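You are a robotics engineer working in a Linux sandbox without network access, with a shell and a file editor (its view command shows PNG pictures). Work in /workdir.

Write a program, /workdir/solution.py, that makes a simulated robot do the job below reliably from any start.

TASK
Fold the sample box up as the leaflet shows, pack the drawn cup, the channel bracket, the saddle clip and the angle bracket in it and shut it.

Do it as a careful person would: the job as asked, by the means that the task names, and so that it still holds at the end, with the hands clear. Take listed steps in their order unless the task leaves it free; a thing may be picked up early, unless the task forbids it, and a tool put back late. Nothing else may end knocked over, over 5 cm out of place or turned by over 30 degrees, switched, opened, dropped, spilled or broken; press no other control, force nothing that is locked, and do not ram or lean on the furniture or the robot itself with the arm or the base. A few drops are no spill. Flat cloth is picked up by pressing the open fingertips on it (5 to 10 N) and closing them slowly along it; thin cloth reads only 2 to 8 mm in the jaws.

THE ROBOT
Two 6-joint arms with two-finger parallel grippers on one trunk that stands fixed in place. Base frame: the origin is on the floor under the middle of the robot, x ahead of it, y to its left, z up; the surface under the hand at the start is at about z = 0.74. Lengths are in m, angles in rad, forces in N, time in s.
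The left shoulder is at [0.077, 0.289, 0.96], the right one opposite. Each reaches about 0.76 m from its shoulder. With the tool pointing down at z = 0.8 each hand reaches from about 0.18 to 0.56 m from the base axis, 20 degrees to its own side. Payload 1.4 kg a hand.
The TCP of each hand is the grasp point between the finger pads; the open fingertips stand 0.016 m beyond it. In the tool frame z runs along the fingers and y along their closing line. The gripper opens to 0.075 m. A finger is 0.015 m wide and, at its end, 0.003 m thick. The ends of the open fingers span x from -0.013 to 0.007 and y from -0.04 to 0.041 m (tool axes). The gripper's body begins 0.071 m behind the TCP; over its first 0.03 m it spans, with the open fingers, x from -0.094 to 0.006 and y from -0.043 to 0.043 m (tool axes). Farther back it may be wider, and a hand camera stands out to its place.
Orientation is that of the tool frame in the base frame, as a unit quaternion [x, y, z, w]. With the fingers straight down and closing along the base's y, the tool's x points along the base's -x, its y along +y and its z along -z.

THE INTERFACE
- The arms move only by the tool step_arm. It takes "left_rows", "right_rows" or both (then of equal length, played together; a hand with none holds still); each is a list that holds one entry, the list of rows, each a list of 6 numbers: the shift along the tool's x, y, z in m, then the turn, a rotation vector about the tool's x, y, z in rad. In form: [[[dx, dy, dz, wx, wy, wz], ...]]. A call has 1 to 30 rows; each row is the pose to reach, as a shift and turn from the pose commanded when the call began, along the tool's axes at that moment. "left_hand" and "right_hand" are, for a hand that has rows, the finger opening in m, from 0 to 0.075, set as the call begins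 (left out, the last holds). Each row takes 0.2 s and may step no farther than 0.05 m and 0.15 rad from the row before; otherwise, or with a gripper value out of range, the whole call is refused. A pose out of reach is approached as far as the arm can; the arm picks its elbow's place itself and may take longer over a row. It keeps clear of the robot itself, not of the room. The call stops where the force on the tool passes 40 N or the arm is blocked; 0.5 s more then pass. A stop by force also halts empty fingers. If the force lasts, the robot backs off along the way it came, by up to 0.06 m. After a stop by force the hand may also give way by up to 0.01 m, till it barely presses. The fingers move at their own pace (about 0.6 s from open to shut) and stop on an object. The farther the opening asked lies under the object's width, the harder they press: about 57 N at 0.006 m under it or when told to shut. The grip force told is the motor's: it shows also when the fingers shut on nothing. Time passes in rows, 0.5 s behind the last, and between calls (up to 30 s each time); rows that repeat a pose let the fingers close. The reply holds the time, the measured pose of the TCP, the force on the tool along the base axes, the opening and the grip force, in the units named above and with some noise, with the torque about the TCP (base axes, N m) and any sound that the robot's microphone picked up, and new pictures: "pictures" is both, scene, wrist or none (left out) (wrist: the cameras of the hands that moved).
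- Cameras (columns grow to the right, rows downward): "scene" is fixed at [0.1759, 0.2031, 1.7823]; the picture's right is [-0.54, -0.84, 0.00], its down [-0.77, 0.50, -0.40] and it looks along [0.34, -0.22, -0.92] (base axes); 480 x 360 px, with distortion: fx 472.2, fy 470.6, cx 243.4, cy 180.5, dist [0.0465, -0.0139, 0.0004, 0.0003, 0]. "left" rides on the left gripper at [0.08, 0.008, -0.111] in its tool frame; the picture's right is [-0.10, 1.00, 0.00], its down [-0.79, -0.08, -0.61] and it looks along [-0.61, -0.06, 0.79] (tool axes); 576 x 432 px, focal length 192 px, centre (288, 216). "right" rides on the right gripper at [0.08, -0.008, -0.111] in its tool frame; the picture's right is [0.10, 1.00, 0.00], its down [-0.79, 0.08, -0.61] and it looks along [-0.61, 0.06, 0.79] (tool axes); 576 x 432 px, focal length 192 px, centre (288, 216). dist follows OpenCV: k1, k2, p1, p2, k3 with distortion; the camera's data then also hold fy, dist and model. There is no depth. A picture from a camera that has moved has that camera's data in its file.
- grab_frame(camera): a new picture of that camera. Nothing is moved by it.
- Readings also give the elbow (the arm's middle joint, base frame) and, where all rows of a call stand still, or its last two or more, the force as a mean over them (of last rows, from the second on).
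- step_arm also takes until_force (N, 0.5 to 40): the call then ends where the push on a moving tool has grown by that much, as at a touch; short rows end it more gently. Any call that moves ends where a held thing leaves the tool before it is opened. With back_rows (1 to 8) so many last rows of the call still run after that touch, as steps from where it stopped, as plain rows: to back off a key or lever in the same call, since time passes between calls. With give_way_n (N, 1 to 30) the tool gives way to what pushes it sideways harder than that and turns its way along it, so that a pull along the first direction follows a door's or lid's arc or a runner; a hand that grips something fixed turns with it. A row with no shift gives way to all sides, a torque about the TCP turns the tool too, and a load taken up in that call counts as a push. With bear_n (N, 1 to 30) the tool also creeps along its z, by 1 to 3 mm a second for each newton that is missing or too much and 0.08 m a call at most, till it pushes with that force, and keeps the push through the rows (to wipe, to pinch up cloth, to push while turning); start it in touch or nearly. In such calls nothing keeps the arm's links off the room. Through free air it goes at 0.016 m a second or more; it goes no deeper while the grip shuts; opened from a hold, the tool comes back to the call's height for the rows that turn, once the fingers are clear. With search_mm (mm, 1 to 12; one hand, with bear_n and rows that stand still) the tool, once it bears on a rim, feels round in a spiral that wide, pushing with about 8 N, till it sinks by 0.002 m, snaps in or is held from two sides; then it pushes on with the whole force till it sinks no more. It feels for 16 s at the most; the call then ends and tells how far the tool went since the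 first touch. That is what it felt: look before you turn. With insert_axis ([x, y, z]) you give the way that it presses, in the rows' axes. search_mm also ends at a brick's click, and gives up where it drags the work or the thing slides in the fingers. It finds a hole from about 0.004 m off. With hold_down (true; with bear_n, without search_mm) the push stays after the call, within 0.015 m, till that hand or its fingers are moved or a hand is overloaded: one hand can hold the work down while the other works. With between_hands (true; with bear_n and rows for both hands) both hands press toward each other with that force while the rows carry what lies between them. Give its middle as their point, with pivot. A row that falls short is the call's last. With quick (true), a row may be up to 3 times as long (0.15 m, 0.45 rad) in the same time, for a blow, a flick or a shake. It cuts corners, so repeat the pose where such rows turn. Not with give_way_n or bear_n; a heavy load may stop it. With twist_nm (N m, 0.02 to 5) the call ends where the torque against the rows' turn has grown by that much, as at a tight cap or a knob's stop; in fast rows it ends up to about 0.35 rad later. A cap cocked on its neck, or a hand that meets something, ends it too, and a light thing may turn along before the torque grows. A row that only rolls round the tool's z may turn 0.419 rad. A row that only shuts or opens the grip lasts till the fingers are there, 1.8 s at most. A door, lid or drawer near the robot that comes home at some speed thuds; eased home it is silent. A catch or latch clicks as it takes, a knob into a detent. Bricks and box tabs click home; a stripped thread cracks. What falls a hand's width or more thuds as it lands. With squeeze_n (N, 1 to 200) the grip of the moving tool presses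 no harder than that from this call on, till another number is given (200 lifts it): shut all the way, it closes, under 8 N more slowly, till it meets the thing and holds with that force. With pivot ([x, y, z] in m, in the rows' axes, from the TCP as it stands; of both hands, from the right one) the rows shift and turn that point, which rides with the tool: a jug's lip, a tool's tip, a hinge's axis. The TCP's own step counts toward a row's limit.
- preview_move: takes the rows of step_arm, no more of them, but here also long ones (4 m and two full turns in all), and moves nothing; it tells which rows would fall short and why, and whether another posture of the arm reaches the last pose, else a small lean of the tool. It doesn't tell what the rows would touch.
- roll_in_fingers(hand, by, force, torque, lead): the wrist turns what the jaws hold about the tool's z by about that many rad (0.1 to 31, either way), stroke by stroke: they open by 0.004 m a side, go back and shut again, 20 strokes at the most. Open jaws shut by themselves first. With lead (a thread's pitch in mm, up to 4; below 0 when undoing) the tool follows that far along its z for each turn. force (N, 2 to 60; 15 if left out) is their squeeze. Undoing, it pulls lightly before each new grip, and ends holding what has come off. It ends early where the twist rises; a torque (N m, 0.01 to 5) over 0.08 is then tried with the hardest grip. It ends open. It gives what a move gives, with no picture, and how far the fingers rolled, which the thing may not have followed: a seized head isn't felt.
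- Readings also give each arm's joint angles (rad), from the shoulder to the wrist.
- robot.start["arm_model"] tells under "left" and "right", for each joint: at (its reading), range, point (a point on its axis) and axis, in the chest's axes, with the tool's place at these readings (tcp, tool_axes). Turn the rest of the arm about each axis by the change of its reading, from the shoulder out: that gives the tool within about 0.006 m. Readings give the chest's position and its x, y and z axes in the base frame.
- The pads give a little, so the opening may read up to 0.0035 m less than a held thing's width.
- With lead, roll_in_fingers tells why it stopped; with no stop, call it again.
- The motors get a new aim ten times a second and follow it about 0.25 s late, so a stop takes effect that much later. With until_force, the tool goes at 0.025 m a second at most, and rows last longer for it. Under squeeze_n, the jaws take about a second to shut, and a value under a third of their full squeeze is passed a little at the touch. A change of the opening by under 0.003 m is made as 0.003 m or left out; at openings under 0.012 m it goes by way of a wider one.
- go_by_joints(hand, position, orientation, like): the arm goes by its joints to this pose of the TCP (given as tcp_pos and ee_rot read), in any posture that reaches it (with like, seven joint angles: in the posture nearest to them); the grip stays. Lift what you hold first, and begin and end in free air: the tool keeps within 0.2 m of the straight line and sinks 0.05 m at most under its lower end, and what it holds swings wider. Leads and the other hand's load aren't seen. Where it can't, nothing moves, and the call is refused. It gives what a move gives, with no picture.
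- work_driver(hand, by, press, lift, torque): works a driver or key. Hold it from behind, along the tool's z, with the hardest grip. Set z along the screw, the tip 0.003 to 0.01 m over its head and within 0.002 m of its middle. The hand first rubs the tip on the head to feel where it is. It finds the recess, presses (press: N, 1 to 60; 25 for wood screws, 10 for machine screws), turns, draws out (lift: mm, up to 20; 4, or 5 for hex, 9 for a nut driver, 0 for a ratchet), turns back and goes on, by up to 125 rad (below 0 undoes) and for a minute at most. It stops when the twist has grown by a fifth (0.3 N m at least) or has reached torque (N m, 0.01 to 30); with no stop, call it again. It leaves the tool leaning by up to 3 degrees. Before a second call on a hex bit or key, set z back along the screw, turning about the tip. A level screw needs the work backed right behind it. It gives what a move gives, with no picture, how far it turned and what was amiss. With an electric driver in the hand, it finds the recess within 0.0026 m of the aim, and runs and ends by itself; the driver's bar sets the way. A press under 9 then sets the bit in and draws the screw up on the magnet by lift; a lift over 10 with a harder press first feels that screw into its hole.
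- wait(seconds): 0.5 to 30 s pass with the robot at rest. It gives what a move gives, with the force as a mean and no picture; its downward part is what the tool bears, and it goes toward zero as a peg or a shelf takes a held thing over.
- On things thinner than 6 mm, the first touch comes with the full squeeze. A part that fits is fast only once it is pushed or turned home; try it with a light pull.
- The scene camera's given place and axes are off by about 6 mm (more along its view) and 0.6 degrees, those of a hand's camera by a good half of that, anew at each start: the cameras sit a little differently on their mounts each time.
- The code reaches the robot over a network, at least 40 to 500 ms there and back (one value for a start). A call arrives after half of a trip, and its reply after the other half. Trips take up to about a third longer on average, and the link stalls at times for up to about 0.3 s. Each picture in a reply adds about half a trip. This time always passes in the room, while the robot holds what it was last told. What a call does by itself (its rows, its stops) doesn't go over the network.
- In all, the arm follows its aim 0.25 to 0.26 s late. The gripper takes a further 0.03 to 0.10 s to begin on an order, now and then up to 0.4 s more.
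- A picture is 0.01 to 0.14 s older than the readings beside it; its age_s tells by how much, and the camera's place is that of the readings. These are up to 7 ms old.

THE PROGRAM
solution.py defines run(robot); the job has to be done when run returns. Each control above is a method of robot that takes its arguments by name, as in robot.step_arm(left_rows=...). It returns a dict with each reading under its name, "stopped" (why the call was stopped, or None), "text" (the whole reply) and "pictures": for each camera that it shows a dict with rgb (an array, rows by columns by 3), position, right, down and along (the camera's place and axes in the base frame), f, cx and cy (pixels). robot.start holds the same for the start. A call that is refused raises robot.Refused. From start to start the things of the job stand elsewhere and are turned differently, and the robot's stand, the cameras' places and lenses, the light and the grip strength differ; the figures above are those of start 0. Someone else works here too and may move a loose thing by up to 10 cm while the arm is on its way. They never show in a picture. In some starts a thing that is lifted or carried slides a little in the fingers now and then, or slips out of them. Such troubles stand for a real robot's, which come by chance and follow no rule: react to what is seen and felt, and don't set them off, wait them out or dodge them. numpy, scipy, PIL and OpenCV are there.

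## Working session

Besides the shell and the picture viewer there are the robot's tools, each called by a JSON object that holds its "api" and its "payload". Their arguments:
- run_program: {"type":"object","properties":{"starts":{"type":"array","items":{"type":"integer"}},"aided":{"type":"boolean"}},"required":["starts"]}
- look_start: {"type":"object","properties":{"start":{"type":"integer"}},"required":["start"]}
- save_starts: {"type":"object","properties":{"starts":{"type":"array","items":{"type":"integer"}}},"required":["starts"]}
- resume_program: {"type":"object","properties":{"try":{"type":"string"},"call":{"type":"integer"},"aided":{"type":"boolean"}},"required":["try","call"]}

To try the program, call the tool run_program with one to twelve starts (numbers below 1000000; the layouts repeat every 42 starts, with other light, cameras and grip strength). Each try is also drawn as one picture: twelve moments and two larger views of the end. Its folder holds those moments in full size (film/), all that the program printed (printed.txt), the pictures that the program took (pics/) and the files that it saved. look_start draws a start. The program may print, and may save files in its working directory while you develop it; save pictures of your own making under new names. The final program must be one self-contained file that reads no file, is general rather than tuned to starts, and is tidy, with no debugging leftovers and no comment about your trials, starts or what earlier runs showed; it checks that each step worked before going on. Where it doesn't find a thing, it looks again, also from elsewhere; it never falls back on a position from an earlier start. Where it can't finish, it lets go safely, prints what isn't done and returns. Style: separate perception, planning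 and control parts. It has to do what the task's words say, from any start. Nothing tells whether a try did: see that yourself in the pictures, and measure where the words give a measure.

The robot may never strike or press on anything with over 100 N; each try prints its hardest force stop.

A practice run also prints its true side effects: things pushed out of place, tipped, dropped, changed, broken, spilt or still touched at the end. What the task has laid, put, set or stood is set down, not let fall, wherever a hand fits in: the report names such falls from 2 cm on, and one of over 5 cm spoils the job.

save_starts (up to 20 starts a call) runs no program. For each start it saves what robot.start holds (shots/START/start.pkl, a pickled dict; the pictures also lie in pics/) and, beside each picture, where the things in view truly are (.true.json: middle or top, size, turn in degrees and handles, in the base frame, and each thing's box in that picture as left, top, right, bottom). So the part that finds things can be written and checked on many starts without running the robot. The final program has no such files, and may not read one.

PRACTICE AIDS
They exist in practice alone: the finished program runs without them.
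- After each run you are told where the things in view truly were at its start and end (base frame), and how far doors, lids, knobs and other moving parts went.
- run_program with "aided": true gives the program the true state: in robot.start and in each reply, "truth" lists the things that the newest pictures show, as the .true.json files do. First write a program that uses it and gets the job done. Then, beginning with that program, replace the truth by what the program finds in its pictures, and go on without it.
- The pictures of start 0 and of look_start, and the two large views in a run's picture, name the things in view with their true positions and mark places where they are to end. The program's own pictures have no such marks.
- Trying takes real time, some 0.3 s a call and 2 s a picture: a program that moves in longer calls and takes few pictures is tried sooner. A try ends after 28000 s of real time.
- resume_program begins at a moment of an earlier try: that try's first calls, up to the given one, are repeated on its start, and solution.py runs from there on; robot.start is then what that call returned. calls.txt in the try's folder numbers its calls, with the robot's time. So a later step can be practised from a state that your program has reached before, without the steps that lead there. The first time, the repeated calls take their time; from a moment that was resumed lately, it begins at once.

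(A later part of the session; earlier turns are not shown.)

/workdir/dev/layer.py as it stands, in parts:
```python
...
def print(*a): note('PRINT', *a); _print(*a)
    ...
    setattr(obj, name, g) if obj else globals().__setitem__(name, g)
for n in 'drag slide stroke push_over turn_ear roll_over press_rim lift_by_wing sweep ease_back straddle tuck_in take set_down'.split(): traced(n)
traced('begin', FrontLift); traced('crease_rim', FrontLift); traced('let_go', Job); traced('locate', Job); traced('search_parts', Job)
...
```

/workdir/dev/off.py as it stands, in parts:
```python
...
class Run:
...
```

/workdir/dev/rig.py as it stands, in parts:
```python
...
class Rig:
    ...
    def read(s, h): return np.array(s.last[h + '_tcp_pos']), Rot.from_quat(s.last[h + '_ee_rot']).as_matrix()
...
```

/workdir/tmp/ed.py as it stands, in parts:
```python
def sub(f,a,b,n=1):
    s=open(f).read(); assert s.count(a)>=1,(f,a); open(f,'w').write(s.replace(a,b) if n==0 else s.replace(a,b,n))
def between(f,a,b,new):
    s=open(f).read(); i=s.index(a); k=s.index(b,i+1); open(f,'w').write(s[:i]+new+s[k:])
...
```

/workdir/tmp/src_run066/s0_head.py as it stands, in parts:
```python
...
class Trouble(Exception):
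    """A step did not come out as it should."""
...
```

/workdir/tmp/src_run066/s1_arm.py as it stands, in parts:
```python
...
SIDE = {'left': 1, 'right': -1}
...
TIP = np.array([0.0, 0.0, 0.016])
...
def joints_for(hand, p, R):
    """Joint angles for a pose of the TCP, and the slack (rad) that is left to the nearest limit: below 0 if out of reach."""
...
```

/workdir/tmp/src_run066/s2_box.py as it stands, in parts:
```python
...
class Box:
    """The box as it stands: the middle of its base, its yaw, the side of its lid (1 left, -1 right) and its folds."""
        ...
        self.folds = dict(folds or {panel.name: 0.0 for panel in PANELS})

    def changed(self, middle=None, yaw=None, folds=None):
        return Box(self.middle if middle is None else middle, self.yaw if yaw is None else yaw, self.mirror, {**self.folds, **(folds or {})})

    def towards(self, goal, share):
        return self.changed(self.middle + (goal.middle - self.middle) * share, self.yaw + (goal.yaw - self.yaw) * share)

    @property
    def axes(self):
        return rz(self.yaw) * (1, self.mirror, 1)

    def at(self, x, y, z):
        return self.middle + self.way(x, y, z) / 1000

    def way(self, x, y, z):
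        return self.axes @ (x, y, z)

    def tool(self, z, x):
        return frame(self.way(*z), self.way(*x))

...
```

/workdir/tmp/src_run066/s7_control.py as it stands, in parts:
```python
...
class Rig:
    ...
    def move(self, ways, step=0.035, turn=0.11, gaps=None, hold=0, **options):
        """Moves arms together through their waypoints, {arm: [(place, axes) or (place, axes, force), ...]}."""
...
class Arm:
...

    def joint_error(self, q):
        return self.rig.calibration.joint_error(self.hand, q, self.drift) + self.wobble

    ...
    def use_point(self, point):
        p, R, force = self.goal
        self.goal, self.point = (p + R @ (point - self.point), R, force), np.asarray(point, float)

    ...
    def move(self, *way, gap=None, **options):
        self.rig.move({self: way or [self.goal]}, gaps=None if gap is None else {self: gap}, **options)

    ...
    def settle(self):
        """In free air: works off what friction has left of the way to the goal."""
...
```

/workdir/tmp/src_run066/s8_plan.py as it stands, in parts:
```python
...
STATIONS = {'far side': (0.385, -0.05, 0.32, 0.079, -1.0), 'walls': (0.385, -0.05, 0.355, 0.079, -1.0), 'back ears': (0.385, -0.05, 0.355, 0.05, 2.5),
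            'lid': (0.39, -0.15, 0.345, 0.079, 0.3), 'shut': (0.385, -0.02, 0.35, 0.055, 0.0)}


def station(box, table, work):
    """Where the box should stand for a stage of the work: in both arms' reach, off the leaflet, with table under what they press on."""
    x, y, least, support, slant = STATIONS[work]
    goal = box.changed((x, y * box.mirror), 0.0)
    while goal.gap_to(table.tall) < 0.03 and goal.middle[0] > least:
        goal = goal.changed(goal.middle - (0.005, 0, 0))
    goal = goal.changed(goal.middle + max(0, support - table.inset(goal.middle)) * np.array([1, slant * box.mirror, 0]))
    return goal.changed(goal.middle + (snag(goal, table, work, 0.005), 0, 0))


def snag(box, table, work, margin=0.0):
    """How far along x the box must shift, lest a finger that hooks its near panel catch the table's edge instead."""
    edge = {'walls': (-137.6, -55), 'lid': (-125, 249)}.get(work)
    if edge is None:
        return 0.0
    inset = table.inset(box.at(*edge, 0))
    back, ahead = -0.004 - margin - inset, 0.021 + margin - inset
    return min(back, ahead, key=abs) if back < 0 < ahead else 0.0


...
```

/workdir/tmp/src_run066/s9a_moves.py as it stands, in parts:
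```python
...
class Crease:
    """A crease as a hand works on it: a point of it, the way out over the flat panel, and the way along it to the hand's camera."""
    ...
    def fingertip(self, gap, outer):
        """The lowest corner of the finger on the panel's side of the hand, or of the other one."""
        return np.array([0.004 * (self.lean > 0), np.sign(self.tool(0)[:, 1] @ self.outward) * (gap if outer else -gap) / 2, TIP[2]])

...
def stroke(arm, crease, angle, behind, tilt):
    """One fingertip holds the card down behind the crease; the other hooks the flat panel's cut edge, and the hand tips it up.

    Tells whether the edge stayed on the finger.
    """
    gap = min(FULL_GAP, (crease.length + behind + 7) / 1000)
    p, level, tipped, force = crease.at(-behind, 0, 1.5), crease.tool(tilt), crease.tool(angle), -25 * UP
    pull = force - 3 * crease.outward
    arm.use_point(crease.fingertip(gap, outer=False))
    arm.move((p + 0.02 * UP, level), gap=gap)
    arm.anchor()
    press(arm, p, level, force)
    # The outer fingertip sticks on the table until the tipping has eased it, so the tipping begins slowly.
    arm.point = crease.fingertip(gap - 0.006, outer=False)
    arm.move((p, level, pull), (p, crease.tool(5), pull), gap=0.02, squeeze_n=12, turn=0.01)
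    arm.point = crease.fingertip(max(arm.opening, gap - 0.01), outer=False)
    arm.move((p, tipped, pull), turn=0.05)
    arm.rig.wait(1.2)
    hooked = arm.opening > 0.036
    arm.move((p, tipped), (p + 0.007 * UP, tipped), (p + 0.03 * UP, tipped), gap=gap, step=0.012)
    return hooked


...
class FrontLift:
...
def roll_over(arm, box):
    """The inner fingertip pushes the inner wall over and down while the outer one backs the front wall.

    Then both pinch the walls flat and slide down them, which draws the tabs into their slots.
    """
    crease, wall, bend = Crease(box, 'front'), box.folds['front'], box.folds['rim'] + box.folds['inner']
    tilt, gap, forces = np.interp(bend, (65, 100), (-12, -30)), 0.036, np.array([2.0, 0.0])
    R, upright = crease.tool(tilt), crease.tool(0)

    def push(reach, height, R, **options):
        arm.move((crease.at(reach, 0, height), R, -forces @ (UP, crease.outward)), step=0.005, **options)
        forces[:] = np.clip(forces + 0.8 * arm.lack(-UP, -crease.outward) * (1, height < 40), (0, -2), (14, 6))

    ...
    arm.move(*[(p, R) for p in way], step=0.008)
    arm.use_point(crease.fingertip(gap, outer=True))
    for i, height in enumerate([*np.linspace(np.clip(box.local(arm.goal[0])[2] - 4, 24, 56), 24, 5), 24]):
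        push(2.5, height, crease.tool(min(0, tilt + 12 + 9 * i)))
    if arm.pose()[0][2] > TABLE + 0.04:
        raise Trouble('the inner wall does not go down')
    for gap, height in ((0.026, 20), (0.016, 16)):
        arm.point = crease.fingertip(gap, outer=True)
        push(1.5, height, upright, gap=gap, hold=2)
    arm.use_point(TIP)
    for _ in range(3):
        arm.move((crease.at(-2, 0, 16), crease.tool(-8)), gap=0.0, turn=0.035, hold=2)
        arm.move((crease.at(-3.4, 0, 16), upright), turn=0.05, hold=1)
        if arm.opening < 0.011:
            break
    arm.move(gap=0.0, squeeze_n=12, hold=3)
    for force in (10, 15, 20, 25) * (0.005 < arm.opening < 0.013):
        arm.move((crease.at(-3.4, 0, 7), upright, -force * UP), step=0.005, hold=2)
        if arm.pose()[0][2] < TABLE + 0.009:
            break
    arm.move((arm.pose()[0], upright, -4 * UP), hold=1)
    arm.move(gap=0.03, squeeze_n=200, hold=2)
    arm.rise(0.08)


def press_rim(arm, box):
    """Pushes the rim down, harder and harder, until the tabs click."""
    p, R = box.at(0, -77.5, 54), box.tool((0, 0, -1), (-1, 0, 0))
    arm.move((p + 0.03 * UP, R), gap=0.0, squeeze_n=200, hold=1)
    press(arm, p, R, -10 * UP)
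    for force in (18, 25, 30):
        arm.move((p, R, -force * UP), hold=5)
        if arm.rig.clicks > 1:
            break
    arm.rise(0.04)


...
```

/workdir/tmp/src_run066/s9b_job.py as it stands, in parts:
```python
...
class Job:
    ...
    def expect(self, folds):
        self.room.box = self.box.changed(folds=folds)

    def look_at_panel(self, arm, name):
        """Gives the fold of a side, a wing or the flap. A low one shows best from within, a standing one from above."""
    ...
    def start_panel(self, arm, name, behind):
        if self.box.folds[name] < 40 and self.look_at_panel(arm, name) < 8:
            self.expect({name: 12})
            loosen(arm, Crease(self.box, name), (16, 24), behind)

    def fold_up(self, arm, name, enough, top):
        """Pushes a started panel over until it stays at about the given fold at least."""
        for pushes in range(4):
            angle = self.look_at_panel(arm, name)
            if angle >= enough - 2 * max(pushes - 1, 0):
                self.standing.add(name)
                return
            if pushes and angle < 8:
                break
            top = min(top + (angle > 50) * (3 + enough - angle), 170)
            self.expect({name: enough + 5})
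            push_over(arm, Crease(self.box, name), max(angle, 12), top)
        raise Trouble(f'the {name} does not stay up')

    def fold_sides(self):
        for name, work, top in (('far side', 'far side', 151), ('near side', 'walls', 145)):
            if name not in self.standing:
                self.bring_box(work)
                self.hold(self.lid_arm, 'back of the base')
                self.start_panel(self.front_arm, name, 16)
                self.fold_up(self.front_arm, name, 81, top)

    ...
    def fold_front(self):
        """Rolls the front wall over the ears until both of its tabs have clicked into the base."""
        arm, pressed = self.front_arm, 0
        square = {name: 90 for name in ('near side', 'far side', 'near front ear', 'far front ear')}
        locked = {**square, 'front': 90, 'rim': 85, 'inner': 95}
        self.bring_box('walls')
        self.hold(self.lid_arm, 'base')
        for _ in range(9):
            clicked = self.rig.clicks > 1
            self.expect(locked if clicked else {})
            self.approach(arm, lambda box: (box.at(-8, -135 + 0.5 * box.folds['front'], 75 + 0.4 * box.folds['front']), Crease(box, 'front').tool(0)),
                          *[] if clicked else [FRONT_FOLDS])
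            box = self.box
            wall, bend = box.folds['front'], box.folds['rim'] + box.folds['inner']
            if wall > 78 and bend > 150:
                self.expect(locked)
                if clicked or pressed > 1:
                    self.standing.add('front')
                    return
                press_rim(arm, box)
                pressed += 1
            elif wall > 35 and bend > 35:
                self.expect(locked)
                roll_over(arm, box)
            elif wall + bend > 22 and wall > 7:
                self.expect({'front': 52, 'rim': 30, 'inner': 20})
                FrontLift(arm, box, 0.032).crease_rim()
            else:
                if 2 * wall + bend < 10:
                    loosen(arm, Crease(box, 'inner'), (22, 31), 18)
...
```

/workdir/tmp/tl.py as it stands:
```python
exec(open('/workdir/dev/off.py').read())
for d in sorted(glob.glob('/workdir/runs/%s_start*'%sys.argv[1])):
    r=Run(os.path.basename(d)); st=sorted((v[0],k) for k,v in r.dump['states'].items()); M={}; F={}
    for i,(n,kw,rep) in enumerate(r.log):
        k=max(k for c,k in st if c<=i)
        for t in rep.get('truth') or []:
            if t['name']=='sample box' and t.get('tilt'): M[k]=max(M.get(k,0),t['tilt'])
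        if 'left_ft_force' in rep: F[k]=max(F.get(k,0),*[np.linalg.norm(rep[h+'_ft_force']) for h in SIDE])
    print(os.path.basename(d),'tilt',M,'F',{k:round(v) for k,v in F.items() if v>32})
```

```bash
cd /workdir; grep -n -B3 -A3 "push_over" runs/066_start24/notes.txt | cut -c1-160 | head -40; X=1 python3 tmp/lg.py 066_start24 r 208 250 rs rfe rbe | cut -c1-150
```

```text
28-[170 t334] look l14 q0.86:70 at 424,-90,-0 err -0,-2,0 w4 fs=12(12)
29-[177 t348] look r17 q0.77:80 at 424,-87,-0 err -1,1,0 w1 fs=9(12)
30-[180 t351] look r18 q0.77:81 at 424,-87,-0 err -0,1,0 w1 fs=9(12)
31:[180 t351] push_over 12 151
32-[208 t387] look r19 q0.65:64 at 415,-89,-5 err 1,3,1 w0 fs=75(76) ffe=1(0) fbe=0(0)
33:[208 t387] push_over 75 160
34-[234 t420] look r20 q0.78:111 at 413,-91,-5 err -0,1,1 w1 fs=94(95) ffe=-41(-42) fbe=-42(-42)
35-[239 t432] look r21 q0.72:93 at 413,-91,-6 err -0,2,1 w2
36-[239 t432] slide far side
--
40-[267 t479] stroke 16 16 -3 -> True
41-[277 t499] stroke 24 16 -3 -> True
42-[287 t520] look r24 q0.84:98 at 430,-93,0 err -0,2,1 w1 ns=20(18)
43:[287 t520] push_over 20 145
44-[318 t558] look r25 q0.81:104 at 434,-92,2 err -1,2,0 w1 ns=83(83) nfe=-2(-1) nbe=-2(-1)
45-[318 t558] === 3 turn in the front ears
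46-[322 t568] look r26 q0.82:114 at 436,-96,3 err 2,-3,1 w1 ns=82(83) nfe=-2(-1)
209 s1 G 144,-55,66 at 141,-55,58 F 0,0,0 ft 5,3,0 g60 rot -1,0,0 ap95 sl0.39 | 76,0,0
210 s5 G 108,-55,38 at 106,-55,35 F 0,0,0 ft 2,1,0 g60 rot 0,0,0 ap77 sl0.66 | 76,0,0
211 s1 G 108,-55,38 at 108,-54,38 F 0,0,0 ft 1,0,-1 g60 rot 0,0,0 ap78 sl0.66 | 76,0,0
212 s1 G 102,-55,38 at 96,-57,32 F -1,0,-2 ft 6,2,0 g60 rot -1,1,0 ap74 sl0.68 | 77,0,0
213 s3 G 90,-55,42 at 81,-58,40 F -3,0,1 ft 5,1,-1 g60 rot -1,1,1 ap74 sl0.69 | 95,0,0
214 s3 G 73,-55,40 at 78,-57,42 F -1,0,1 ft 5,1,-1 g60 rot 1,0,0 ap71 sl0.77 | 100,0,0
215 s1 G 69,-55,39 at 66,-57,39 F -3,0,0 ft 5,2,-1 g60 rot -1,1,0 ap69 sl0.76 | 115,0,0
216 s2 G 60,-55,32 at 64,-57,38 F -2,0,0 ft 5,1,1 g60 rot 1,0,0 ap67 sl0.82 | 120,0,0
217 s1 G 58,-55,31 at 58,-57,34 F -3,0,-2 ft 1,-1,2 g60 rot 0,0,0 ap65 sl0.82 | 128,0,0
218 s2 G 54,-55,26 at 53,-57,30 F -2,0,-3 ft 2,-1,4 g60 rot 0,0,0 ap63 sl0.85 | 136,-2,-2
219 s1 G 51,-55,21 at 54,-56,28 F -2,0,-5 ft 1,1,6 g60 rot 1,0,0 ap61 sl0.87 | 136,-4,-4
220 s1 G 50,-55,20 at 53,-56,27 F -3,0,-7 ft 3,0,9 g60 rot 1,0,0 ap62 sl0.88 | 138,-7,-7
221 s1 G 50,-55,19 at 52,-57,26 F -3,0,-9 ft 3,0,10 g60 rot 1,0,0 ap61 sl0.88 | 140,-10,-10
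222 s1 G 49,-55,18 at 51,-57,24 F -4,0,-10 ft 2,-2,13 g60 rot 1,0,0 ap61 sl0.88 | 143,-16,-16
223 s1 G 48,-55,16 at 48,-58,22 F -3,0,-12 ft 4,-1,16 g60 rot 0,1,0 ap61 sl0.88 | 145,-23,-23
224 s1 G 48,-55,15 at 49,-57,21 F -3,0,-15 ft 1,-1,18 g60 rot 1,1,0 ap60 sl0.89 | 148,-31,-31
225 s1 G 48,-55,15 at 46,-58,18 F -2,0,-16 ft 1,0,18 g60 rot 0,1,0 ap59 sl0.88 | 152,-47,-47
226 s4 G 48,-55,15 at 47,-57,14 F 0,0,-16 ft 0,0,18 g60 rot 0,1,0 ap58 sl0.90 | 160,-75,-75
227 s4 G 48,-55,15 at 48,-58,14 F 2,0,-16 ft -1,0,17 g60 rot 0,1,0 ap59 sl0.90 | 160,-76,-76
228 s4 G 48,-55,15 at 49,-57,14 F 2,0,-15 ft -2,-1,17 g60 rot 0,1,0 ap58 sl0.90 | 160,-76,-76
229 s4 G 48,-55,15 at 48,-58,14 F 1,0,-15 ft 1,1,16 g60 rot 0,1,0 ap59 sl0.90 | 160,-76,-76
230 s12 G 106,-55,37 at 107,-56,40 F 0,0,0 ft -5,-3,0 g60 rot 0,0,0 ap78 sl0.67 | 95,-42,-42
231 s2 G 106,-55,67 at 106,-55,66 F 0,0,0 ft 5,2,-1 g60 rot 0,0,0 ap90 sl0.58 | 95,-42,-42
232 s5 G 107,-55,76 at 106,-55,78 F 0,0,0 ft -3,-2,1 g60 rot 0,0,0 ap105 sl0.44 | 95,-42,-42
233 w0 G 107,-55,76 at 105,-55,77 F 0,0,0 ft -4,-1,0 g60 rot 0,0,0 ap105 sl0.44 | 95,-42,-42
235 s0 G 107,-55,76 at 105,-55,78 F 0,0,0 ft -4,0,0 g60 rot 0,0,0 ap91 sl0.44 | 95,-42,-42
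236 s0 G 107,-55,76 at 106,-55,78 F 0,0,0 ft -3,-1,0 g60 rot 0,0,0 ap470 sl0.44 | 95,-42,-42
237 s4 G 85,-12,96 at 83,-12,91 F 0,0,0 ft 0,0,-2 g35 rot -1,0,0 ap420 sl0.39 | 95,-42,-42
238 w0 G 85,-12,96 at 83,-12,91 F 0,0,0 ft 0,0,-1 g35 rot -1,0,0 ap420 sl0.39 | 95,-42,-42
240 s5 G 85,-12,36 at 86,-10,36 F 0,0,0 ft 1,2,0 g35 rot 0,0,0 ap433 sl0.52 | 95,-42,-42
241 s1 G 85,-12,36 at 81,-15,33 F 0,0,0 ft -2,1,0 g35 rot -1,1,0 ap435 sl0.52 | 95,-42,-42
242 s1 G 85,-12,36 at 85,-12,34 F 0,0,0 ft 3,2,-1 g35 rot 0,0,0 ap434 sl0.53 | 95,-42,-42
243 s1 G 85,-12,36 at 83,-13,35 F 0,0,0 ft -3,-2,-1 g35 rot -1,0,0 ap435 sl0.52 | 95,-42,-42
244 s7 G 85,-12,36 at 85,-13,37 F 0,0,0 ft 0,0,1 g2 rot 0,0,0 ap434 sl0.51 | 90,-42,-42
245 s6 G 99,-3,36 at 98,-5,38 F 0,0,0 ft -4,-3,0 g2 rot 0,0,1 ap433 sl0.37 | 90,-42,-42
246 s1 G 99,-3,36 at 101,-4,37 F 0,0,0 ft -1,-2,0 g2 rot 0,0,0 ap434 sl0.36 | 90,-42,-42
247 s1 G 99,-3,36 at 101,-3,37 F 0,0,0 ft -2,-1,2 g2 rot 0,0,0 ap432 sl0.35 | 90,-42,-42
248 s1 G 99,-3,36 at 100,-3,37 F 0,0,0 ft 2,0,1 g2 rot 0,0,0 ap432 sl0.35 | 90,-42,-42
249 s3 G 99,-3,36 at 99,-3,34 F 0,0,0 ft 3,2,0 g35 rot 0,0,0 ap433 sl0.37 | 90,-42,-42
250 s3 G 99,-3,96 at 98,-2,92 F 0,0,0 ft -1,-1,-1 g35 rot -1,0,0 ap418 sl0.22 | 90,-42,-42
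```

```bash
cd /workdir; for s in 20 27; do grep -A1 "push_over" runs/066_start$s/notes.txt | cut -c1-160 | head -9; done; grep -B1 -A1 "push_over" runs/064_start26/notes.txt | cut -c1-160 | head -9; grep -h "turn_ear" -B1 runs/06[46]_start*/notes.txt | grep -oE "[nf][fb]e=-?[0-9]+\(-[0-9]+\)" | sort | uniq -c | tr '\n' ' '
```

```text
[214 t350] push_over 12 151
[246 t384] look r26 q0.75:105 at 380,-51,-1 err 2,2,0 w2 fs=86(87) ffe=-13(-14) fbe=-13(-14)
--
[272 t428] push_over 18 145
[299 t458] look r29 q0.91:98 at 384,-48,1 err 0,4,-0 w1 ns=79(79) nfe=-2(-1) nbe=-3(-1)
[299 t458] push_over 79 150
[326 t487] look r30 q0.91:128 at 384,-49,1 err -1,3,-0 w1 ns=87(88) nfe=-16(-17) nbe=-16(-17)
--
[612 t999] push_over 22 164
[184 t325] push_over 12 151
[214 t361] look r19 q0.86:119 at 384,-43,-1 err -1,1,1 w1 fs=85(86) ffe=-11(-12) fbe=-11(-12)
--
[240 t408] push_over 13 145
[266 t441] look r22 q0.88:90 at 390,-43,2 err -1,1,0 w2 ns=80(79) nfe=0(-1) nbe=-2(-1)
[266 t441] push_over 80 149
[292 t472] look r23 q0.89:116 at 391,-42,2 err -1,1,0 w1 ns=87(88) nfe=-13(-14) nbe=-14(-14)
--
[635 t1149] push_over 22 164
[225 t411] look r19 q0.80:86 at 423,-97,-1 err -1,0,-0 w1 fs=10(14)
[225 t411] push_over 12 151
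[253 t446] look r20 q0.67:93 at 415,-99,-5 err -1,1,0 w1 fs=75(78) ffe=-1(-1) fbe=-2(-1)
[253 t446] push_over 75 160
[281 t481] look r21 q0.83:121 at 415,-100,-5 err -0,0,0 w2 fs=94(95) ffe=-42(-43) fbe=-43(-43)
--
[328 t574] look r25 q0.85:108 at 428,-91,0 err -1,1,-0 w1 ns=23(18) fs=94(89)
[328 t574] push_over 23 145
[359 t610] look r26 q0.85:111 at 430,-90,2 err -3,1,-1 w2 ns=84(83) nfe=-2(-1) nbe=-1(-1) fs=94(89)
      3 fbe=-1(-1)       2 fbe=-10(-10)       1 fbe=-10(-9)       1 fbe=-12(-11)       2 fbe=-12(-12)       2 fbe=-13(-12)       1 fbe=-14(-14)       1 fbe=-4(-3)       2 fbe=-4(-4)       1 fbe=-42(-42)       1 fbe=-43(-42)       2 fbe=-6(-5)       1 fbe=-6(-6)       2 fbe=-7(-7)       1 fbe=-8(-8)       3 ffe=-1(-1)       2 ffe=-10(-10)       1 ffe=-11(-12)       3 ffe=-12(-12)       1 ffe=-12(-13)       1 ffe=-13(-13)       1 ffe=-14(-14)       1 ffe=-3(-3)       1 ffe=-3(-4)       1 ffe=-4(-4)       2 ffe=-43(-42)       1 ffe=-5(-6)       2 ffe=-6(-6)       2 ffe=-7(-7)       1 ffe=-8(-8)       1 ffe=-9(-9)      11 nbe=-0(-1)       1 nbe=-1(-1)       1 nbe=-13(-14)       1 nbe=-16(-17)       1 nbe=-2(-2)       1 nbe=-3(-4)       1 nbe=-4(-5)       1 nbe=-6(-7)       5 nbe=0(-1)       1 nfe=-0(-0)       1 nfe=-0(-1)       9 nfe=-1(-1)       1 nfe=-13(-14)       1 nfe=-16(-17)       6 nfe=-2(-1)       1 nfe=-3(-1)       1 nfe=-3(-3)       1 nfe=-3(-4)       1 nfe=-5(-5)       1 nfe=-6(-6)       1 nfe=-6(-7)       1 nfe=11(-1) 
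```

```bash
cd /workdir; cat src/s6_eyes.py; cat > tmp/t1.py <<'E'
exec(open('/workdir/dev/off.py').read())
for x in (0.39,0.421,0.433,0.445):
  for mir in (1,-1):
    box=Box((x,(-0.15+0.3*(x-0.39))*mir),0,mir); hand='left' if mir>0 else 'right'; c=Crease(box,'far wing'); out=[]
    for pt,p,R in ((c.fingertip(.068,False),c.at(-18,0,1.5),c.tool(-3)),(c.fingertip(.05,False),c.at(-18,0,1.5),c.tool(24)),(c.fingertip(.05,False),c.at(-18,0,31.5),c.tool(24)),(c.fingertip(.051,True),c.at(49,0,35),c.tool(0)),(TIP,c.at(20,0,75),c.tool(0))):
        out.append(round(joints_for(hand,p-R@pt,R)[1],2))
    print(x,mir,out)
E
python3 tmp/t1.py; python3 tmp/tl.py 066 | cut -c1-220
```

```text
# ======================================================================================== perception: taking pictures

class Eyes:
    """Takes pictures and gives them as views, placed by the calibration and with the robot masked out."""

    def __init__(self, rig):
        self.rig = rig
        self.samples = {camera: [shot['rgb']] for camera, shot in rig.reading['pictures'].items()}
        self.tints = {}

    def view(self, camera):
        self.rig.steady()
        shot = self.rig.call('grab_frame', camera=camera)['pictures'][camera]
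        if camera in self.samples:
            self.samples[camera].append(shot['rgb'])
            self.tints[camera] = table_tint(self.samples[camera])
            if len(self.samples[camera]) > 3:
                del self.samples[camera]
        arms = self.rig.arms
        view = View(camera, shot, self.tints[camera], *((arms[camera].joints, arms[camera].drift) if camera in arms else ()))
        self.rig.calibration.place(view)
        view.mask(np.vstack([arm.balls()[:-len(CAMERA_BALLS) if hand == camera else None] for hand, arm in arms.items()]))
        return view


def register(view, box, calibration):
    """Finds the wobble with which a view from a badly known camera shows the flat blank where it lies. Tells whether it fits."""
    seen = search_box([view], box, 0.08, box.yaw + rad(np.arange(-12, 13, 3)))
    turn = box.yaw - seen.yaw
    shift = box.middle + rz(turn) @ (view.eye - seen.middle) - view.eye
    by_wobble = calibration.place(view)[1] * np.array([1, 1, 1, 0.2, 0.2, 0.2])[:, None]
    view.wobble = np.linalg.solve(by_wobble.T @ by_wobble + 1e-4 * np.eye(6), by_wobble.T @ np.r_[shift, 0, 0, 0.2 * turn])
    fit_box([view], box, calibration, (20, 14, 9, 5, 3, 3), shift=1e-4, wobble=0.04)
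    quality, amount = box_quality([view], box)
    return quality > 0.7 and amount > 40


066_start10 tilt {5: 1, 7: 2} F {}
066_start12 tilt {5: 1, 7: 2} F {}
066_start14 tilt {2: 1, 5: 1, 6: 1, 7: 2} F {}
066_start15 tilt {2: 1, 5: 1, 6: 1, 7: 3} F {}
066_start17 tilt {5: 1, 7: 2} F {}
066_start19 tilt {2: 1, 5: 2, 6: 1, 7: 3} F {}
066_start20 tilt {5: 1, 6: 1, 7: 2, 9: 1} F {}
066_start22 tilt {} F {}
066_start24 tilt {5: 3, 6: 140} F {}
066_start25 tilt {5: 1, 6: 1} F {}
066_start27 tilt {5: 1, 7: 2} F {}
066_start37 tilt {5: 1, 7: 3} F {}Traceback (most recent call last):
  File "/workdir/tmp/t1.py", line 4, in <module>
    box=Box((x,(-0.15+0.3*(x-0.39))*mir),0,mir); hand='left' if mir>0 else 'right'; c=Crease(box,'far wing'); out=[]
                                                                                      ^^^^^^
NameError: name 'Crease' is not defined
```

```bash
cd /workdir; head -20 dev/off.py; sed -i "1a exec(open('/workdir/src/s7_control.py').read()+open('/workdir/src/s8_plan.py').read()+open('/workdir/src/s9a_moves.py').read())" tmp/t1.py; python3 tmp/t1.py; cat > tmp/ff.py <<'E'
import sys
exec(open('/workdir/dev/off.py').read())
for d in sys.argv[1:]:
    r=Run(d); out={}
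    st=sorted((v[0],k) for k,v in r.dump['states'].items())
    for i,(n,kw,rep) in enumerate(r.log):
        if 'arms' not in rep or 'left_ft_force' not in rep: continue
        k=max(k for c,k in st if c<=i)
        for h in SIDE:
            F=np.linalg.norm(rep['arms'][h][0][2]); f=np.linalg.norm(rep[h+'_ft_force'])
            if F>19: key=(k,round(F)); out[key]=max(out.get(key,0),round(f))
    print(d,' '.join(f'{k}:{F}>{f}' for (k,F),f in out.items()))
E
python3 tmp/ff.py $(ls runs | grep -E "06[46]_start")
```

```text
import glob,pickle,time,os,sys
for f in sorted(glob.glob('/workdir/src/s[0-8]*.py')): exec(open(f).read())
np.set_printoptions(precision=2,suppress=True,linewidth=190)
class Run:
    def __init__(s,name):
        s.dir=sorted(glob.glob(f'/workdir/runs/{name}*'),key=len)[0]; s.log,s.dump=pickle.load(open(s.dir+'/log.pkl','rb'))
        s.files={c:sorted(glob.glob(f'{s.dir}/pics/*_{c}.png'),key=lambda f:int(os.path.basename(f).split('_')[0])) for c in ('scene','left','right')}
        s.first={c:len(f)-sum(k[0]==c for k in s.dump.get('views',{})) for c,f in s.files.items()}
    def truth(s,n=None):
        T={}
        for _,_,r in s.log[:n]:
            for t in r.get('truth') or []: T[t['name']]=t
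        return T
    def view(s,cam,i,cal=None):
        n,q,tint,balls,*dr=s.dump['views'][cam,i]; shot=dict(s.log[n-1][2]['pictures'][cam]); shot['rgb']=cv2.imread(s.files[cam][i-1+s.first[cam]])[...,::-1].copy()
        v=View(cam,shot,tint,q,dr[0] if dr else np.zeros(6)); v.index=i; v.n=n
        if cal: cal.place(v)
        v.mask(np.vstack([b[:-6 if h==cam else None] for h,b in balls.items()])); return v
def mkbox(d): return Box(d['middle'],d['yaw'],d['mirror'],d['folds'])
def mkcal(d): c=Calibration(); c.values=d['values'].copy(); return c
0.39 1 [np.float64(0.52), np.float64(0.99), np.float64(0.99), np.float64(0.53), np.float64(0.49)]
0.39 -1 [np.float64(0.52), np.float64(0.99), np.float64(0.99), np.float64(0.53), np.float64(0.49)]
0.421 1 [np.float64(0.27), np.float64(0.94), np.float64(0.94), np.float64(0.28), np.float64(0.25)]
0.421 -1 [np.float64(0.27), np.float64(0.94), np.float64(0.94), np.float64(0.28), np.float64(0.25)]
0.433 1 [np.float64(0.17), np.float64(0.92), np.float64(0.92), np.float64(0.18), np.float64(0.15)]
0.433 -1 [np.float64(0.17), np.float64(0.92), np.float64(0.92), np.float64(0.18), np.float64(0.15)]
0.445 1 [np.float64(0.07), np.float64(0.9), np.float64(0.9), np.float64(0.08), np.float64(0.05)]
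0.445 -1 [np.float64(0.07), np.float64(0.9), np.float64(0.9), np.float64(0.08), np.float64(0.05)]
064_start11 2:28>24 2:25>27 3:28>23 4:28>27 4:25>27 5:20>20 6:20>19 6:25>29 7:25>23
064_start13 2:28>24 2:25>26 3:28>22 4:28>25 4:25>27 4:20>20 5:20>22 6:20>20 6:25>26 7:25>20
064_start16 2:28>25 2:25>28 3:28>24 4:28>24 4:25>28 4:20>20 5:20>20 6:20>19 6:25>28 7:25>23
064_start18 2:28>24 2:25>27 3:28>26 4:28>26 4:25>27 4:20>19 5:20>21 6:20>20 6:25>28 7:25>23
064_start2 2:28>25 2:25>27 3:28>23 4:28>24 4:25>26 5:20>20 6:20>19 6:25>27 7:25>19
064_start21 2:28>25 2:25>27 3:28>23 4:28>25 4:25>25 4:20>19 5:20>20 6:20>19 6:25>29 7:25>21
064_start23 2:28>25 2:25>28 3:28>24 4:28>24 4:25>26 4:20>22 5:20>19 6:20>19 6:25>28 7:25>20
064_start26 2:28>21 2:25>28 3:28>19 4:28>22 4:25>28 4:20>23 5:20>21 6:20>20 6:25>27 7:25>24
064_start31 2:28>26 2:25>27 3:28>24 4:28>25 4:25>30 4:20>28 5:20>21 6:20>19 6:25>28 7:25>21 7:20>21
064_start4 2:28>25 2:25>28 3:28>26 4:28>27 4:25>28 4:20>19 5:20>20 6:20>19 6:25>30 7:25>23
064_start41 2:28>26 2:25>28 3:28>23 4:28>24 4:25>27 4:20>18 5:20>21 6:20>20 6:25>28 7:25>24
064_start7 2:28>25 2:25>27 3:28>25 4:28>27 4:25>31 4:20>29 5:20>22 6:20>20 6:25>28 7:25>22
066_start10 2:28>25 2:25>26 3:28>23 4:28>25 4:25>26 5:20>20 6:20>19 6:25>28 7:25>22
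066_start12 2:28>26 2:25>27 3:28>22 4:28>26 4:25>28 5:20>20 6:20>19 6:25>26 7:25>23
066_start14 2:28>26 2:25>26 3:28>23 4:28>26 4:25>26 4:20>19 5:20>20 6:20>18 6:25>29 7:25>21
066_start15 2:28>24 2:25>27 3:28>22 4:28>24 4:25>27 4:20>21 5:20>21 6:20>20 6:25>26 7:25>22
066_start17 2:28>24 2:25>27 3:28>26 4:28>27 4:25>26 4:20>16 5:20>21 6:20>20 6:25>29 7:25>21
066_start19 2:28>24 2:25>29 3:28>23 4:28>23 4:25>28 4:20>18 5:20>22 6:20>19 6:25>28 7:25>26
066_start20 2:28>24 2:25>29 3:28>23 4:28>26 4:25>30 4:20>19 5:20>23 6:20>20 6:25>27 7:25>24
066_start22 2:28>26 2:25>28 3:28>25 4:28>28 4:25>29
066_start24 2:28>22 2:25>28 3:28>20 4:28>22 4:25>29 4:20>20 5:20>22 6:20>20 6:25>28
066_start25 2:28>27 2:25>27 3:28>24 4:28>27 4:25>31 4:20>28 4:30>32 5:20>21 6:20>20 6:25>30 7:25>24
066_start27 2:28>23 2:25>30 3:28>24 4:28>24 4:25>29 5:20>22 6:20>19 6:25>27 7:25>25
066_start37 2:28>24 2:25>27 3:28>22 4:28>24 4:25>26 4:20>17 5:20>21 6:20>19 6:25>28 7:25>24
```

```bash
cd /workdir; grep -B3 "force on the tool passed" runs/064_start18/notes.txt runs/066_start27/notes.txt runs/066_start12/notes.txt | grep -v PRINT | cut -c1-150; X=1 python3 tmp/lg.py 064_start18 l 300 308 | cut -c1-150; X=1 python3 tmp/lg.py 066_start27 l 322 329 | cut -c1-150;  X=1 python3 tmp/lg.py 066_start12 l 144 151 | cut -c1-150; python3 - <<'E'
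exec(open('/workdir/dev/off.py').read())
for s,i in (('064_start18',307),('066_start27',328),('066_start12',150),('066_start12',379),('066_start22',360)):
    r=Run(s); n,kw,rep=r.log[i-1]; print(s,n,{k:(len(v[0]) if 'rows' in k else v) for k,v in kw.items()}); print(rep['text'][:420].replace('\n',' | '))
    for k,v in kw.items():
        if 'rows' in k: print(np.array(v[0])[:6].round(3).tolist())
E
```

```text
runs/064_start18/notes.txt-[300 t558] === 3 turn in the front ears
runs/064_start18/notes.txt-[304 t568] look r25 q0.87:95 at 391,-51,-0 err 1,-2,0 w1 ns=81(84) nfe=-3(-3)
runs/064_start18/notes.txt-[304 t568] turn_ear near front ear 152
runs/064_start18/notes.txt:[307 t574]    > stopped in row 2 (left hand): the force on the tool passed its limit at 40 N (the readings are from after t
--
runs/066_start27/notes.txt-[315 t515] look l14 q0.75:156 at 386,-55,0 err -0,-1,1 w4
runs/066_start27/notes.txt-[325 t530] look r26 q0.87:113 at 386,-55,-0 err -0,-1,0 w0 ns=85(87) nfe=-13(-14)
runs/066_start27/notes.txt-[325 t530] turn_ear near front ear 152
runs/066_start27/notes.txt:[328 t536]    > stopped in row 3 (left hand): the force on the tool passed its limit at 40 N (the readings are from after t
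--
runs/066_start12/notes.txt-[141 t236] drag
runs/066_start12/notes.txt-[146 t244] look l13 q0.93:95 at 424,71,1 err -0,2,0 w1
runs/066_start12/notes.txt-[148 t248] drag
runs/066_start12/notes.txt:[150 t252]    > stopped in row 5 (left hand): the force on the tool passed its limit at 40 N (the readings are from after t
--
runs/066_start12/notes.txt-[365 t615] look l29 q0.93:114 at 374,52,-1 err -1,2,-0 w0 fr=0(0) ri=-0(-0) in=1(0) nfe=96(89)
runs/066_start12/notes.txt-[365 t615] stroke 22 18 -3 -> True
runs/066_start12/notes.txt-[374 t636] stroke 31 18 -3
runs/066_start12/notes.txt:[379 t648]    > stopped in row 10 (left hand): the force on the tool passed its limit at 40 N (the readings are from after 
301 s0 G -7,66,3 at -12,68,-2 F 0,0,-28 ft 0,2,21 g0 rot -1,1,-1 ap154 sl0.92 | 
302 s0 G -7,66,3 at -12,68,-2 F 0,0,-28 ft 0,1,22 g0 rot -1,1,-1 ap146 sl0.92 | 
303 w0 G -7,66,3 at -12,68,-2 F 0,0,-28 ft 0,1,22 g0 rot -1,1,-1 ap146 sl0.92 | 
305 s0 G -7,66,3 at -12,68,-2 F 0,0,-28 ft 0,1,22 g0 rot -1,1,-1 ap141 sl0.92 | 
306 s0 G -7,66,3 at -12,68,-2 F 0,0,-28 ft 1,0,21 g0 rot -1,1,-1 ap123 sl0.92 | 
307 s0 G -7,66,3 at -7,60,7 F 0,0,-28 ft 2,0,0 g0 rot 2,1,-1 ap119 sl0.93 STOP 
308 s0 G -8,60,7 at -8,63,4 F 0,0,0 ft 1,-1,1 g0 rot -1,0,0 ap121 sl0.93 | 
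322 s0 G -11,69,3 at -18,73,-4 F 0,0,-28 ft -2,0,21 g0 rot -1,1,0 ap181 sl0.89 | 
323 s0 G -11,69,3 at -18,73,-4 F 0,0,-28 ft -2,-1,21 g0 rot -1,1,0 ap152 sl0.89 | 
324 w0 G -11,69,3 at -18,73,-4 F 0,0,-28 ft -1,-1,21 g0 rot -1,1,0 ap152 sl0.89 | 
326 s0 G -11,69,3 at -18,73,-4 F 0,0,-28 ft 0,0,22 g0 rot -1,1,0 ap140 sl0.89 | 
327 s0 G -11,69,3 at -18,73,-4 F 0,0,-28 ft -2,0,22 g0 rot -1,1,0 ap121 sl0.89 | 
328 s0 G -11,69,3 at -13,64,7 F 0,0,-28 ft 0,0,-1 g0 rot 2,0,0 ap116 sl0.90 STOP 
329 s0 G -12,64,7 at -13,68,4 F 0,0,0 ft -1,0,2 g0 rot -1,0,0 ap119 sl0.90 | 
064_start18 step_arm {'right_hand': 0.0, 'right_rows': 4}
clock: 574.2 | left_tcp_pos: [0.3734, 0.0244, 0.7578] | left_ee_rot: [-0.09, 0.927, -0.358, 0.062] | left_ft_force: [1.6, -0.2, 0.4] | left_torque: [-0.05, -0.03, 0.01] | left_finger_gap: 0.0 | left_grasp_force: 44.9 | left_joint angles: [0.45, 0.71, 0.0, 2.119, -0.23, 1.035, 0.796] | left_elbow: [0.2331, 0.216, 1.1599] | right_tcp_pos: [0.2995, -0.1646, 0.7873] | right_ee_rot: [0.711, 0.702, 0.0, 0.033] | right_ft_force: [0.2, -0.3, 0.4]
[[0.002, 0.008, -0.004, -0.01, 0.005, 0.001], [0.002, 0.008, -0.004, -0.01, 0.005, 0.001], [0.002, 0.008, -0.004, -0.01, 0.005, 0.001], [0.002, 0.008, -0.004, -0.01, 0.005, 0.001]]
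066_start27 step_arm {'right_hand': 0.0, 'right_rows': 4}
clock: 535.7 | left_tcp_pos: [0.3626, -0.0007, 0.77] | left_ee_rot: [-0.08, 0.919, -0.38, 0.071] | left_ft_force: [0.4, -0.1, -0.6] | left_mean force: [-2.31, -2.78, 19.36] | left_torque: [-0.06, -0.04, 0.02] | left_finger_gap: 0.0 | left_grasp_force: 22.4 | left_joint angles: [0.515, 0.681, 0.0, 2.155, -0.318, 1.044, 0.864] | left_elbow: [0.222, 0.208, 1.1649] | right_tcp_pos: [0.284, -0.1874, 0.7832] | right_ee_rot: [0.739, 0.672, -0.03
[[0.001, 0.011, -0.004, 0.0, 0.003, -0.0], [0.001, 0.011, -0.004, 0.0, 0.003, -0.0], [0.001, 0.011, -0.004, 0.0, 0.003, -0.0], [0.001, 0.011, -0.004, 0.0, 0.003, -0.0]]
066_start12 step_arm {'left_rows': 10, 'right_rows': 10}
clock: 252.0 | left_tcp_pos: [0.4238, 0.236, 0.7602] | left_ee_rot: [0.097, 0.995, 0.021, -0.003] | left_ft_force: [-1.0, -0.2, 0.3] | left_torque: [0.01, -0.06, -0.01] | left_finger_gap: 0.0 | left_grasp_force: 0.1 | left_joint angles: [0.192, 0.798, 0.0, 1.623, 0.731, 1.611, -0.002] | left_elbow: [0.265, 0.2601, 1.1439] | right_tcp_pos: [0.4383, -0.166, 0.7624] | right_ee_rot: [-0.168, 0.985, -0.004, 0.023] | right_ft_force: [-5.0, -1.7
[[0.016, -0.008, 0.001, 0.03, 0.063, 0.002], [0.032, -0.016, -0.0, 0.06, 0.126, 0.002], [0.035, -0.027, -0.009, 0.056, 0.098, 0.0], [0.043, -0.034, -0.01, 0.054, 0.096, 0.0], [0.051, -0.04, -0.011, 0.052, 0.093, 0.0], [0.059, -0.047, -0.011, 0.05, 0.09, -0.0]]
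[[0.021, -0.002, 0.001, 0.007, 0.082, -0.001], [0.042, -0.004, 0.0, 0.014, 0.164, -0.003], [0.047, -0.006, -0.01, 0.013, 0.137, -0.01], [0.057, -0.008, -0.011, 0.012, 0.136, -0.016], [0.068, -0.009, -0.011, 0.012, 0.136, -0.016], [0.079, -0.01, -0.012, 0.012, 0.135, -0.016]]
066_start12 step_arm {'left_rows': 10}
clock: 648.0 | left_tcp_pos: [0.3589, 0.2039, 0.7782] | left_ee_rot: [0.019, 0.96, 0.279, -0.009] | left_ft_force: [1.2, -1.1, 0.2] | left_torque: [0.03, 0.04, -0.05] | left_finger_gap: 0.05 | left_grasp_force: 0.0 | left_joint angles: [0.497, 0.817, 0.0, 1.644, 0.981, 2.058, 0.532] | left_elbow: [0.247, 0.1988, 1.141] | right_tcp_pos: [0.3574, 0.0153, 0.7643] | right_ee_rot: [0.017, 0.929, 0.369, 0.04] | right_ft_force: [1.5, 0.6, 0.9] | r
[[-0.002, -0.007, -0.001, -0.022, -0.007, -0.006], [-0.004, -0.012, -0.002, -0.047, -0.014, -0.013], [-0.006, -0.016, -0.003, -0.072, -0.021, -0.02], [-0.008, -0.022, -0.003, -0.096, -0.028, -0.028], [-0.01, -0.027, -0.003, -0.121, -0.036, -0.036], [-0.012, -0.032, -0.003, -0.145, -0.044, -0.046]]
066_start22 step_arm {'left_rows': 10}
clock: 596.8 | left_tcp_pos: [0.3492, 0.203, 0.7753] | left_ee_rot: [-0.023, 0.965, 0.259, -0.042] | left_ft_force: [1.7, -1.1, 0.9] | left_torque: [-0.08, -0.19, 0.02] | left_finger_gap: 0.052 | left_grasp_force: 0.0 | left_joint angles: [0.469, 0.829, 0.0, 1.632, 1.023, 1.984, 0.592] | left_elbow: [0.252, 0.203, 1.138] | right_tcp_pos: [0.3554, -0.0011, 0.7502] | right_ee_rot: [0.067, 0.939, 0.338, -0.002] | right_ft_force: [1.4, 0.1, -
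[[-0.001, -0.004, -0.001, -0.028, -0.007, -0.006], [-0.003, -0.008, -0.002, -0.054, -0.015, -0.013], [-0.005, -0.013, -0.002, -0.08, -0.023, -0.02], [-0.006, -0.017, -0.002, -0.106, -0.031, -0.028], [-0.008, -0.022, -0.002, -0.131, -0.04, -0.037], [-0.01, -0.027, -0.002, -0.157, -0.049, -0.047]]Traceback (most recent call last):
  File "/workdir/tmp/lg.py", line 5, in <module>
    lk=[l for l in r.dump['looks'] if l[0]+c0<=a]; box=mkbox(lk[-1][4]); T={}
                                                             ~~^^^^
IndexError: list index out of range
```

```bash
cd /workdir; cat tmp/ed.py; cat > tmp/e1.py <<'E'
exec(open('/workdir/tmp/ed.py').read())
sub(m,"    arm.move((p, tipped, pull), turn=0.05)\n","    arm.move((p, tipped, 0.8 * pull), turn=0.05)\n")
sub(p,"'lid': (0.39, -0.15, 0.345, 0.079, 0.3)","'lid': (0.39, -0.15, 0.345, 0.084, 0.3)")
sub(p,'''    """How far along x the box must shift, lest a finger that hooks its near panel catch the table's edge instead."""
    edge = {'walls': (-137.6, -55), 'lid': (-125, 249)}.get(work)
    if edge is None:
        return 0.0
    inset = table.inset(box.at(*edge, 0))
    back, ahead = -0.004 - margin - inset, 0.021 + margin - inset
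    return min(back, ahead, key=abs) if back < 0 < ahead else 0.0
''','''    """How far along x the box must shift before its near panel can be hooked.

    The finger that presses needs table under it, and the one that hooks must not catch the table's edge instead.
    """
    if work not in NEAR_EDGES:
        return 0.0
    edge, overhang = NEAR_EDGES[work]
    inset = table.inset(box.at(*edge, 0))
    back, ahead = -0.004 - margin - inset, 0.021 + margin - inset
    return min(back, ahead, key=abs) if back < 0 < ahead else max(0.0, margin - overhang - inset)
''')
sub(p,'''

def station(box''','''# The cut edge of the panel that a stage begins on the robot's side, and how far it may overhang the table.
NEAR_EDGES = {'walls': ((-137.6, -55), 0.07), 'lid': ((-125, 249), 0.052)}


def station(box''')
sub(j,'''self.look_at_panel(arm, name) < 8:
            self.expect({name: 12})''','''self.look_at_panel(arm, name) < 8:
            if name == 'near wing' and snag(self.box, self.room.table, 'lid'):
                raise Trouble("the box has crept too close to the table's edge")
            self.expect({name: 12})''')
sub(j,"top = min(top + (angle > 50) * (3 + enough - angle), 170)","top = min(top + (pushes > 1 and angle > 50) * (3 + enough - angle), 170)")
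sub(j,"(('far side', 'far side', 151), ('near side', 'walls', 145))","(('far side', 'far side', 153), ('near side', 'walls', 151))")
sub(j,"self.fold_up(self.front_arm, name, 81, top)","self.fold_up(self.front_arm, name, 83, top)")
between(j,"        arm, pressed = self.front_arm, 0\n","        square =","        arm, remedies = self.front_arm, itertools.cycle((press_rim, pinch_home))\n")
sub(j,'''                if clicked or pressed > 1:
                    self.standing.add('front')
                    return
                press_rim(arm, box)
                pressed += 1
''','''                if clicked:
                    self.standing.add('front')
                    return
                next(remedies)(arm, box)
''')
sub(m,'''    """The inner fingertip pushes the inner wall over and down while the outer one backs the front wall.

    Then both pinch the walls flat and slide down them, which draws the tabs into their slots.
    """''','''    """The inner fingertip pushes the inner wall over and down while the outer one backs the front wall; then the tabs are drawn home."""''')
sub(m,"(0, -2), (14, 6))","(-6 * (height < 25), -2), (14, 6))")
sub(m,'''        push(1.5, height, upright, gap=gap, hold=2)
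    arm.use_point(TIP)
''','''        push(1.5, height, upright, gap=gap, hold=2)
    draw_tabs(arm, crease)


def draw_tabs(arm, crease):
    """Astride the rolled front wall: pinches it flat, then slides down it with a light grip, which draws the tabs into their slots."""
    upright = crease.tool(0)
    arm.use_point(TIP)
''')
sub(m,'''    arm.move(gap=0.0, squeeze_n=12, hold=3)
    for force''','''    for squeeze in (12, 5):
        # The gripper leaves out a small change of its squeeze.
        if arm.grip > 20:
            arm.move(gap=0.0, squeeze_n=squeeze, hold=3)
    for force''')
sub(m,'''def press_rim(arm, box):''','''def pinch_home(arm, box):
    """Comes down astride a rolled front wall whose tabs have missed their slots, and draws them in."""
    crease = Crease(box, 'front')
    arm.move((crease.at(-2, 0, 80), crease.tool(0)), gap=0.035, squeeze_n=200)
    arm.move((crease.at(-2, 0, 16), crease.tool(0)), step=0.012)
    arm.settle()
    draw_tabs(arm, crease)


def press_rim(arm, box):''')
sub(c,'''    def joint_error(self, q):''','''    @property
    def grip(self):
        return self.rig.reading[self.hand + '_grasp_force']

    def joint_error(self, q):''')
E
python3 tmp/e1.py; sed -i "s/roll_over press_rim/roll_over press_rim pinch_home/" dev/layer.py; diff -r tmp/src_run066 src | head -120
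```

```text
def sub(f,a,b,n=1):
    s=open(f).read(); assert s.count(a)>=1,(f,a); open(f,'w').write(s.replace(a,b) if n==0 else s.replace(a,b,n))
def between(f,a,b,new):
    s=open(f).read(); i=s.index(a); k=s.index(b,i+1); open(f,'w').write(s[:i]+new+s[k:])
W='/workdir/src/'; c=W+'s7_control.py'; m=W+'s9a_moves.py'; j=W+'s9b_job.py'; e=W+'s6_eyes.py'; p=W+'s8_plan.py'; v=W+'s3_view.py'; a=W+'s1_arm.py'; pf=W+'s5_partfind.py'; bf=W+'s4_boxfit.py'; bx=W+'s2_box.py'; pt=W+'s2b_parts.py'; h=W+'s0_head.py'
diff -r tmp/src_run066/s7_control.py src/s7_control.py
113a114,117
>     @property
>     def grip(self):
>         return self.rig.reading[self.hand + '_grasp_force']
> 
diff -r tmp/src_run066/s8_plan.py src/s8_plan.py
103c103,105
<             'lid': (0.39, -0.15, 0.345, 0.079, 0.3), 'shut': (0.385, -0.02, 0.35, 0.055, 0.0)}
---
>             'lid': (0.39, -0.15, 0.345, 0.084, 0.3), 'shut': (0.385, -0.02, 0.35, 0.055, 0.0)}
> # The cut edge of the panel that a stage begins on the robot's side, and how far it may overhang the table.
> NEAR_EDGES = {'walls': ((-137.6, -55), 0.07), 'lid': ((-125, 249), 0.052)}
117,119c119,123
<     """How far along x the box must shift, lest a finger that hooks its near panel catch the table's edge instead."""
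<     edge = {'walls': (-137.6, -55), 'lid': (-125, 249)}.get(work)
<     if edge is None:
---
>     """How far along x the box must shift before its near panel can be hooked.
> 
>     The finger that presses needs table under it, and the one that hooks must not catch the table's edge instead.
>     """
>     if work not in NEAR_EDGES:
120a125
>     edge, overhang = NEAR_EDGES[work]
123c128
<     return min(back, ahead, key=abs) if back < 0 < ahead else 0.0
---
>     return min(back, ahead, key=abs) if back < 0 < ahead else max(0.0, margin - overhang - inset)
diff -r tmp/src_run066/s9a_moves.py src/s9a_moves.py
99c99
<     arm.move((p, tipped, pull), turn=0.05)
---
>     arm.move((p, tipped, 0.8 * pull), turn=0.05)
237,240c237
<     """The inner fingertip pushes the inner wall over and down while the outer one backs the front wall.
< 
<     Then both pinch the walls flat and slide down them, which draws the tabs into their slots.
<     """
---
>     """The inner fingertip pushes the inner wall over and down while the outer one backs the front wall; then the tabs are drawn home."""
247c244
<         forces[:] = np.clip(forces + 0.8 * arm.lack(-UP, -crease.outward) * (1, height < 40), (0, -2), (14, 6))
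---
>         forces[:] = np.clip(forces + 0.8 * arm.lack(-UP, -crease.outward) * (1, height < 40), (-6 * (height < 25), -2), (14, 6))
261a259,264
>     draw_tabs(arm, crease)
> 
> 
> def draw_tabs(arm, crease):
>     """Astride the rolled front wall: pinches it flat, then slides down it with a light grip, which draws the tabs into their slots."""
>     upright = crease.tool(0)
268c271,274
<     arm.move(gap=0.0, squeeze_n=12, hold=3)
---
>     for squeeze in (12, 5):
>         # The gripper leaves out a small change of its squeeze.
>         if arm.grip > 20:
>             arm.move(gap=0.0, squeeze_n=squeeze, hold=3)
275a282,290
> 
> 
> def pinch_home(arm, box):
>     """Comes down astride a rolled front wall whose tabs have missed their slots, and draws them in."""
>     crease = Crease(box, 'front')
>     arm.move((crease.at(-2, 0, 80), crease.tool(0)), gap=0.035, squeeze_n=200)
>     arm.move((crease.at(-2, 0, 16), crease.tool(0)), step=0.012)
>     arm.settle()
>     draw_tabs(arm, crease)
diff -r tmp/src_run066/s9b_job.py src/s9b_job.py
344a345,346
>             if name == 'near wing' and snag(self.box, self.room.table, 'lid'):
>                 raise Trouble("the box has crept too close to the table's edge")
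357c359
<             top = min(top + (angle > 50) * (3 + enough - angle), 170)
---
>             top = min(top + (pushes > 1 and angle > 50) * (3 + enough - angle), 170)
363c365
<         for name, work, top in (('far side', 'far side', 151), ('near side', 'walls', 145)):
---
>         for name, work, top in (('far side', 'far side', 153), ('near side', 'walls', 151)):
368c370
<                 self.fold_up(self.front_arm, name, 81, top)
---
>                 self.fold_up(self.front_arm, name, 83, top)
392c394
<         arm, pressed = self.front_arm, 0
---
>         arm, remedies = self.front_arm, itertools.cycle((press_rim, pinch_home))
406c408
<                 if clicked or pressed > 1:
---
>                 if clicked:
409,410c411
<                 press_rim(arm, box)
<                 pressed += 1
---
>                 next(remedies)(arm, box)
```

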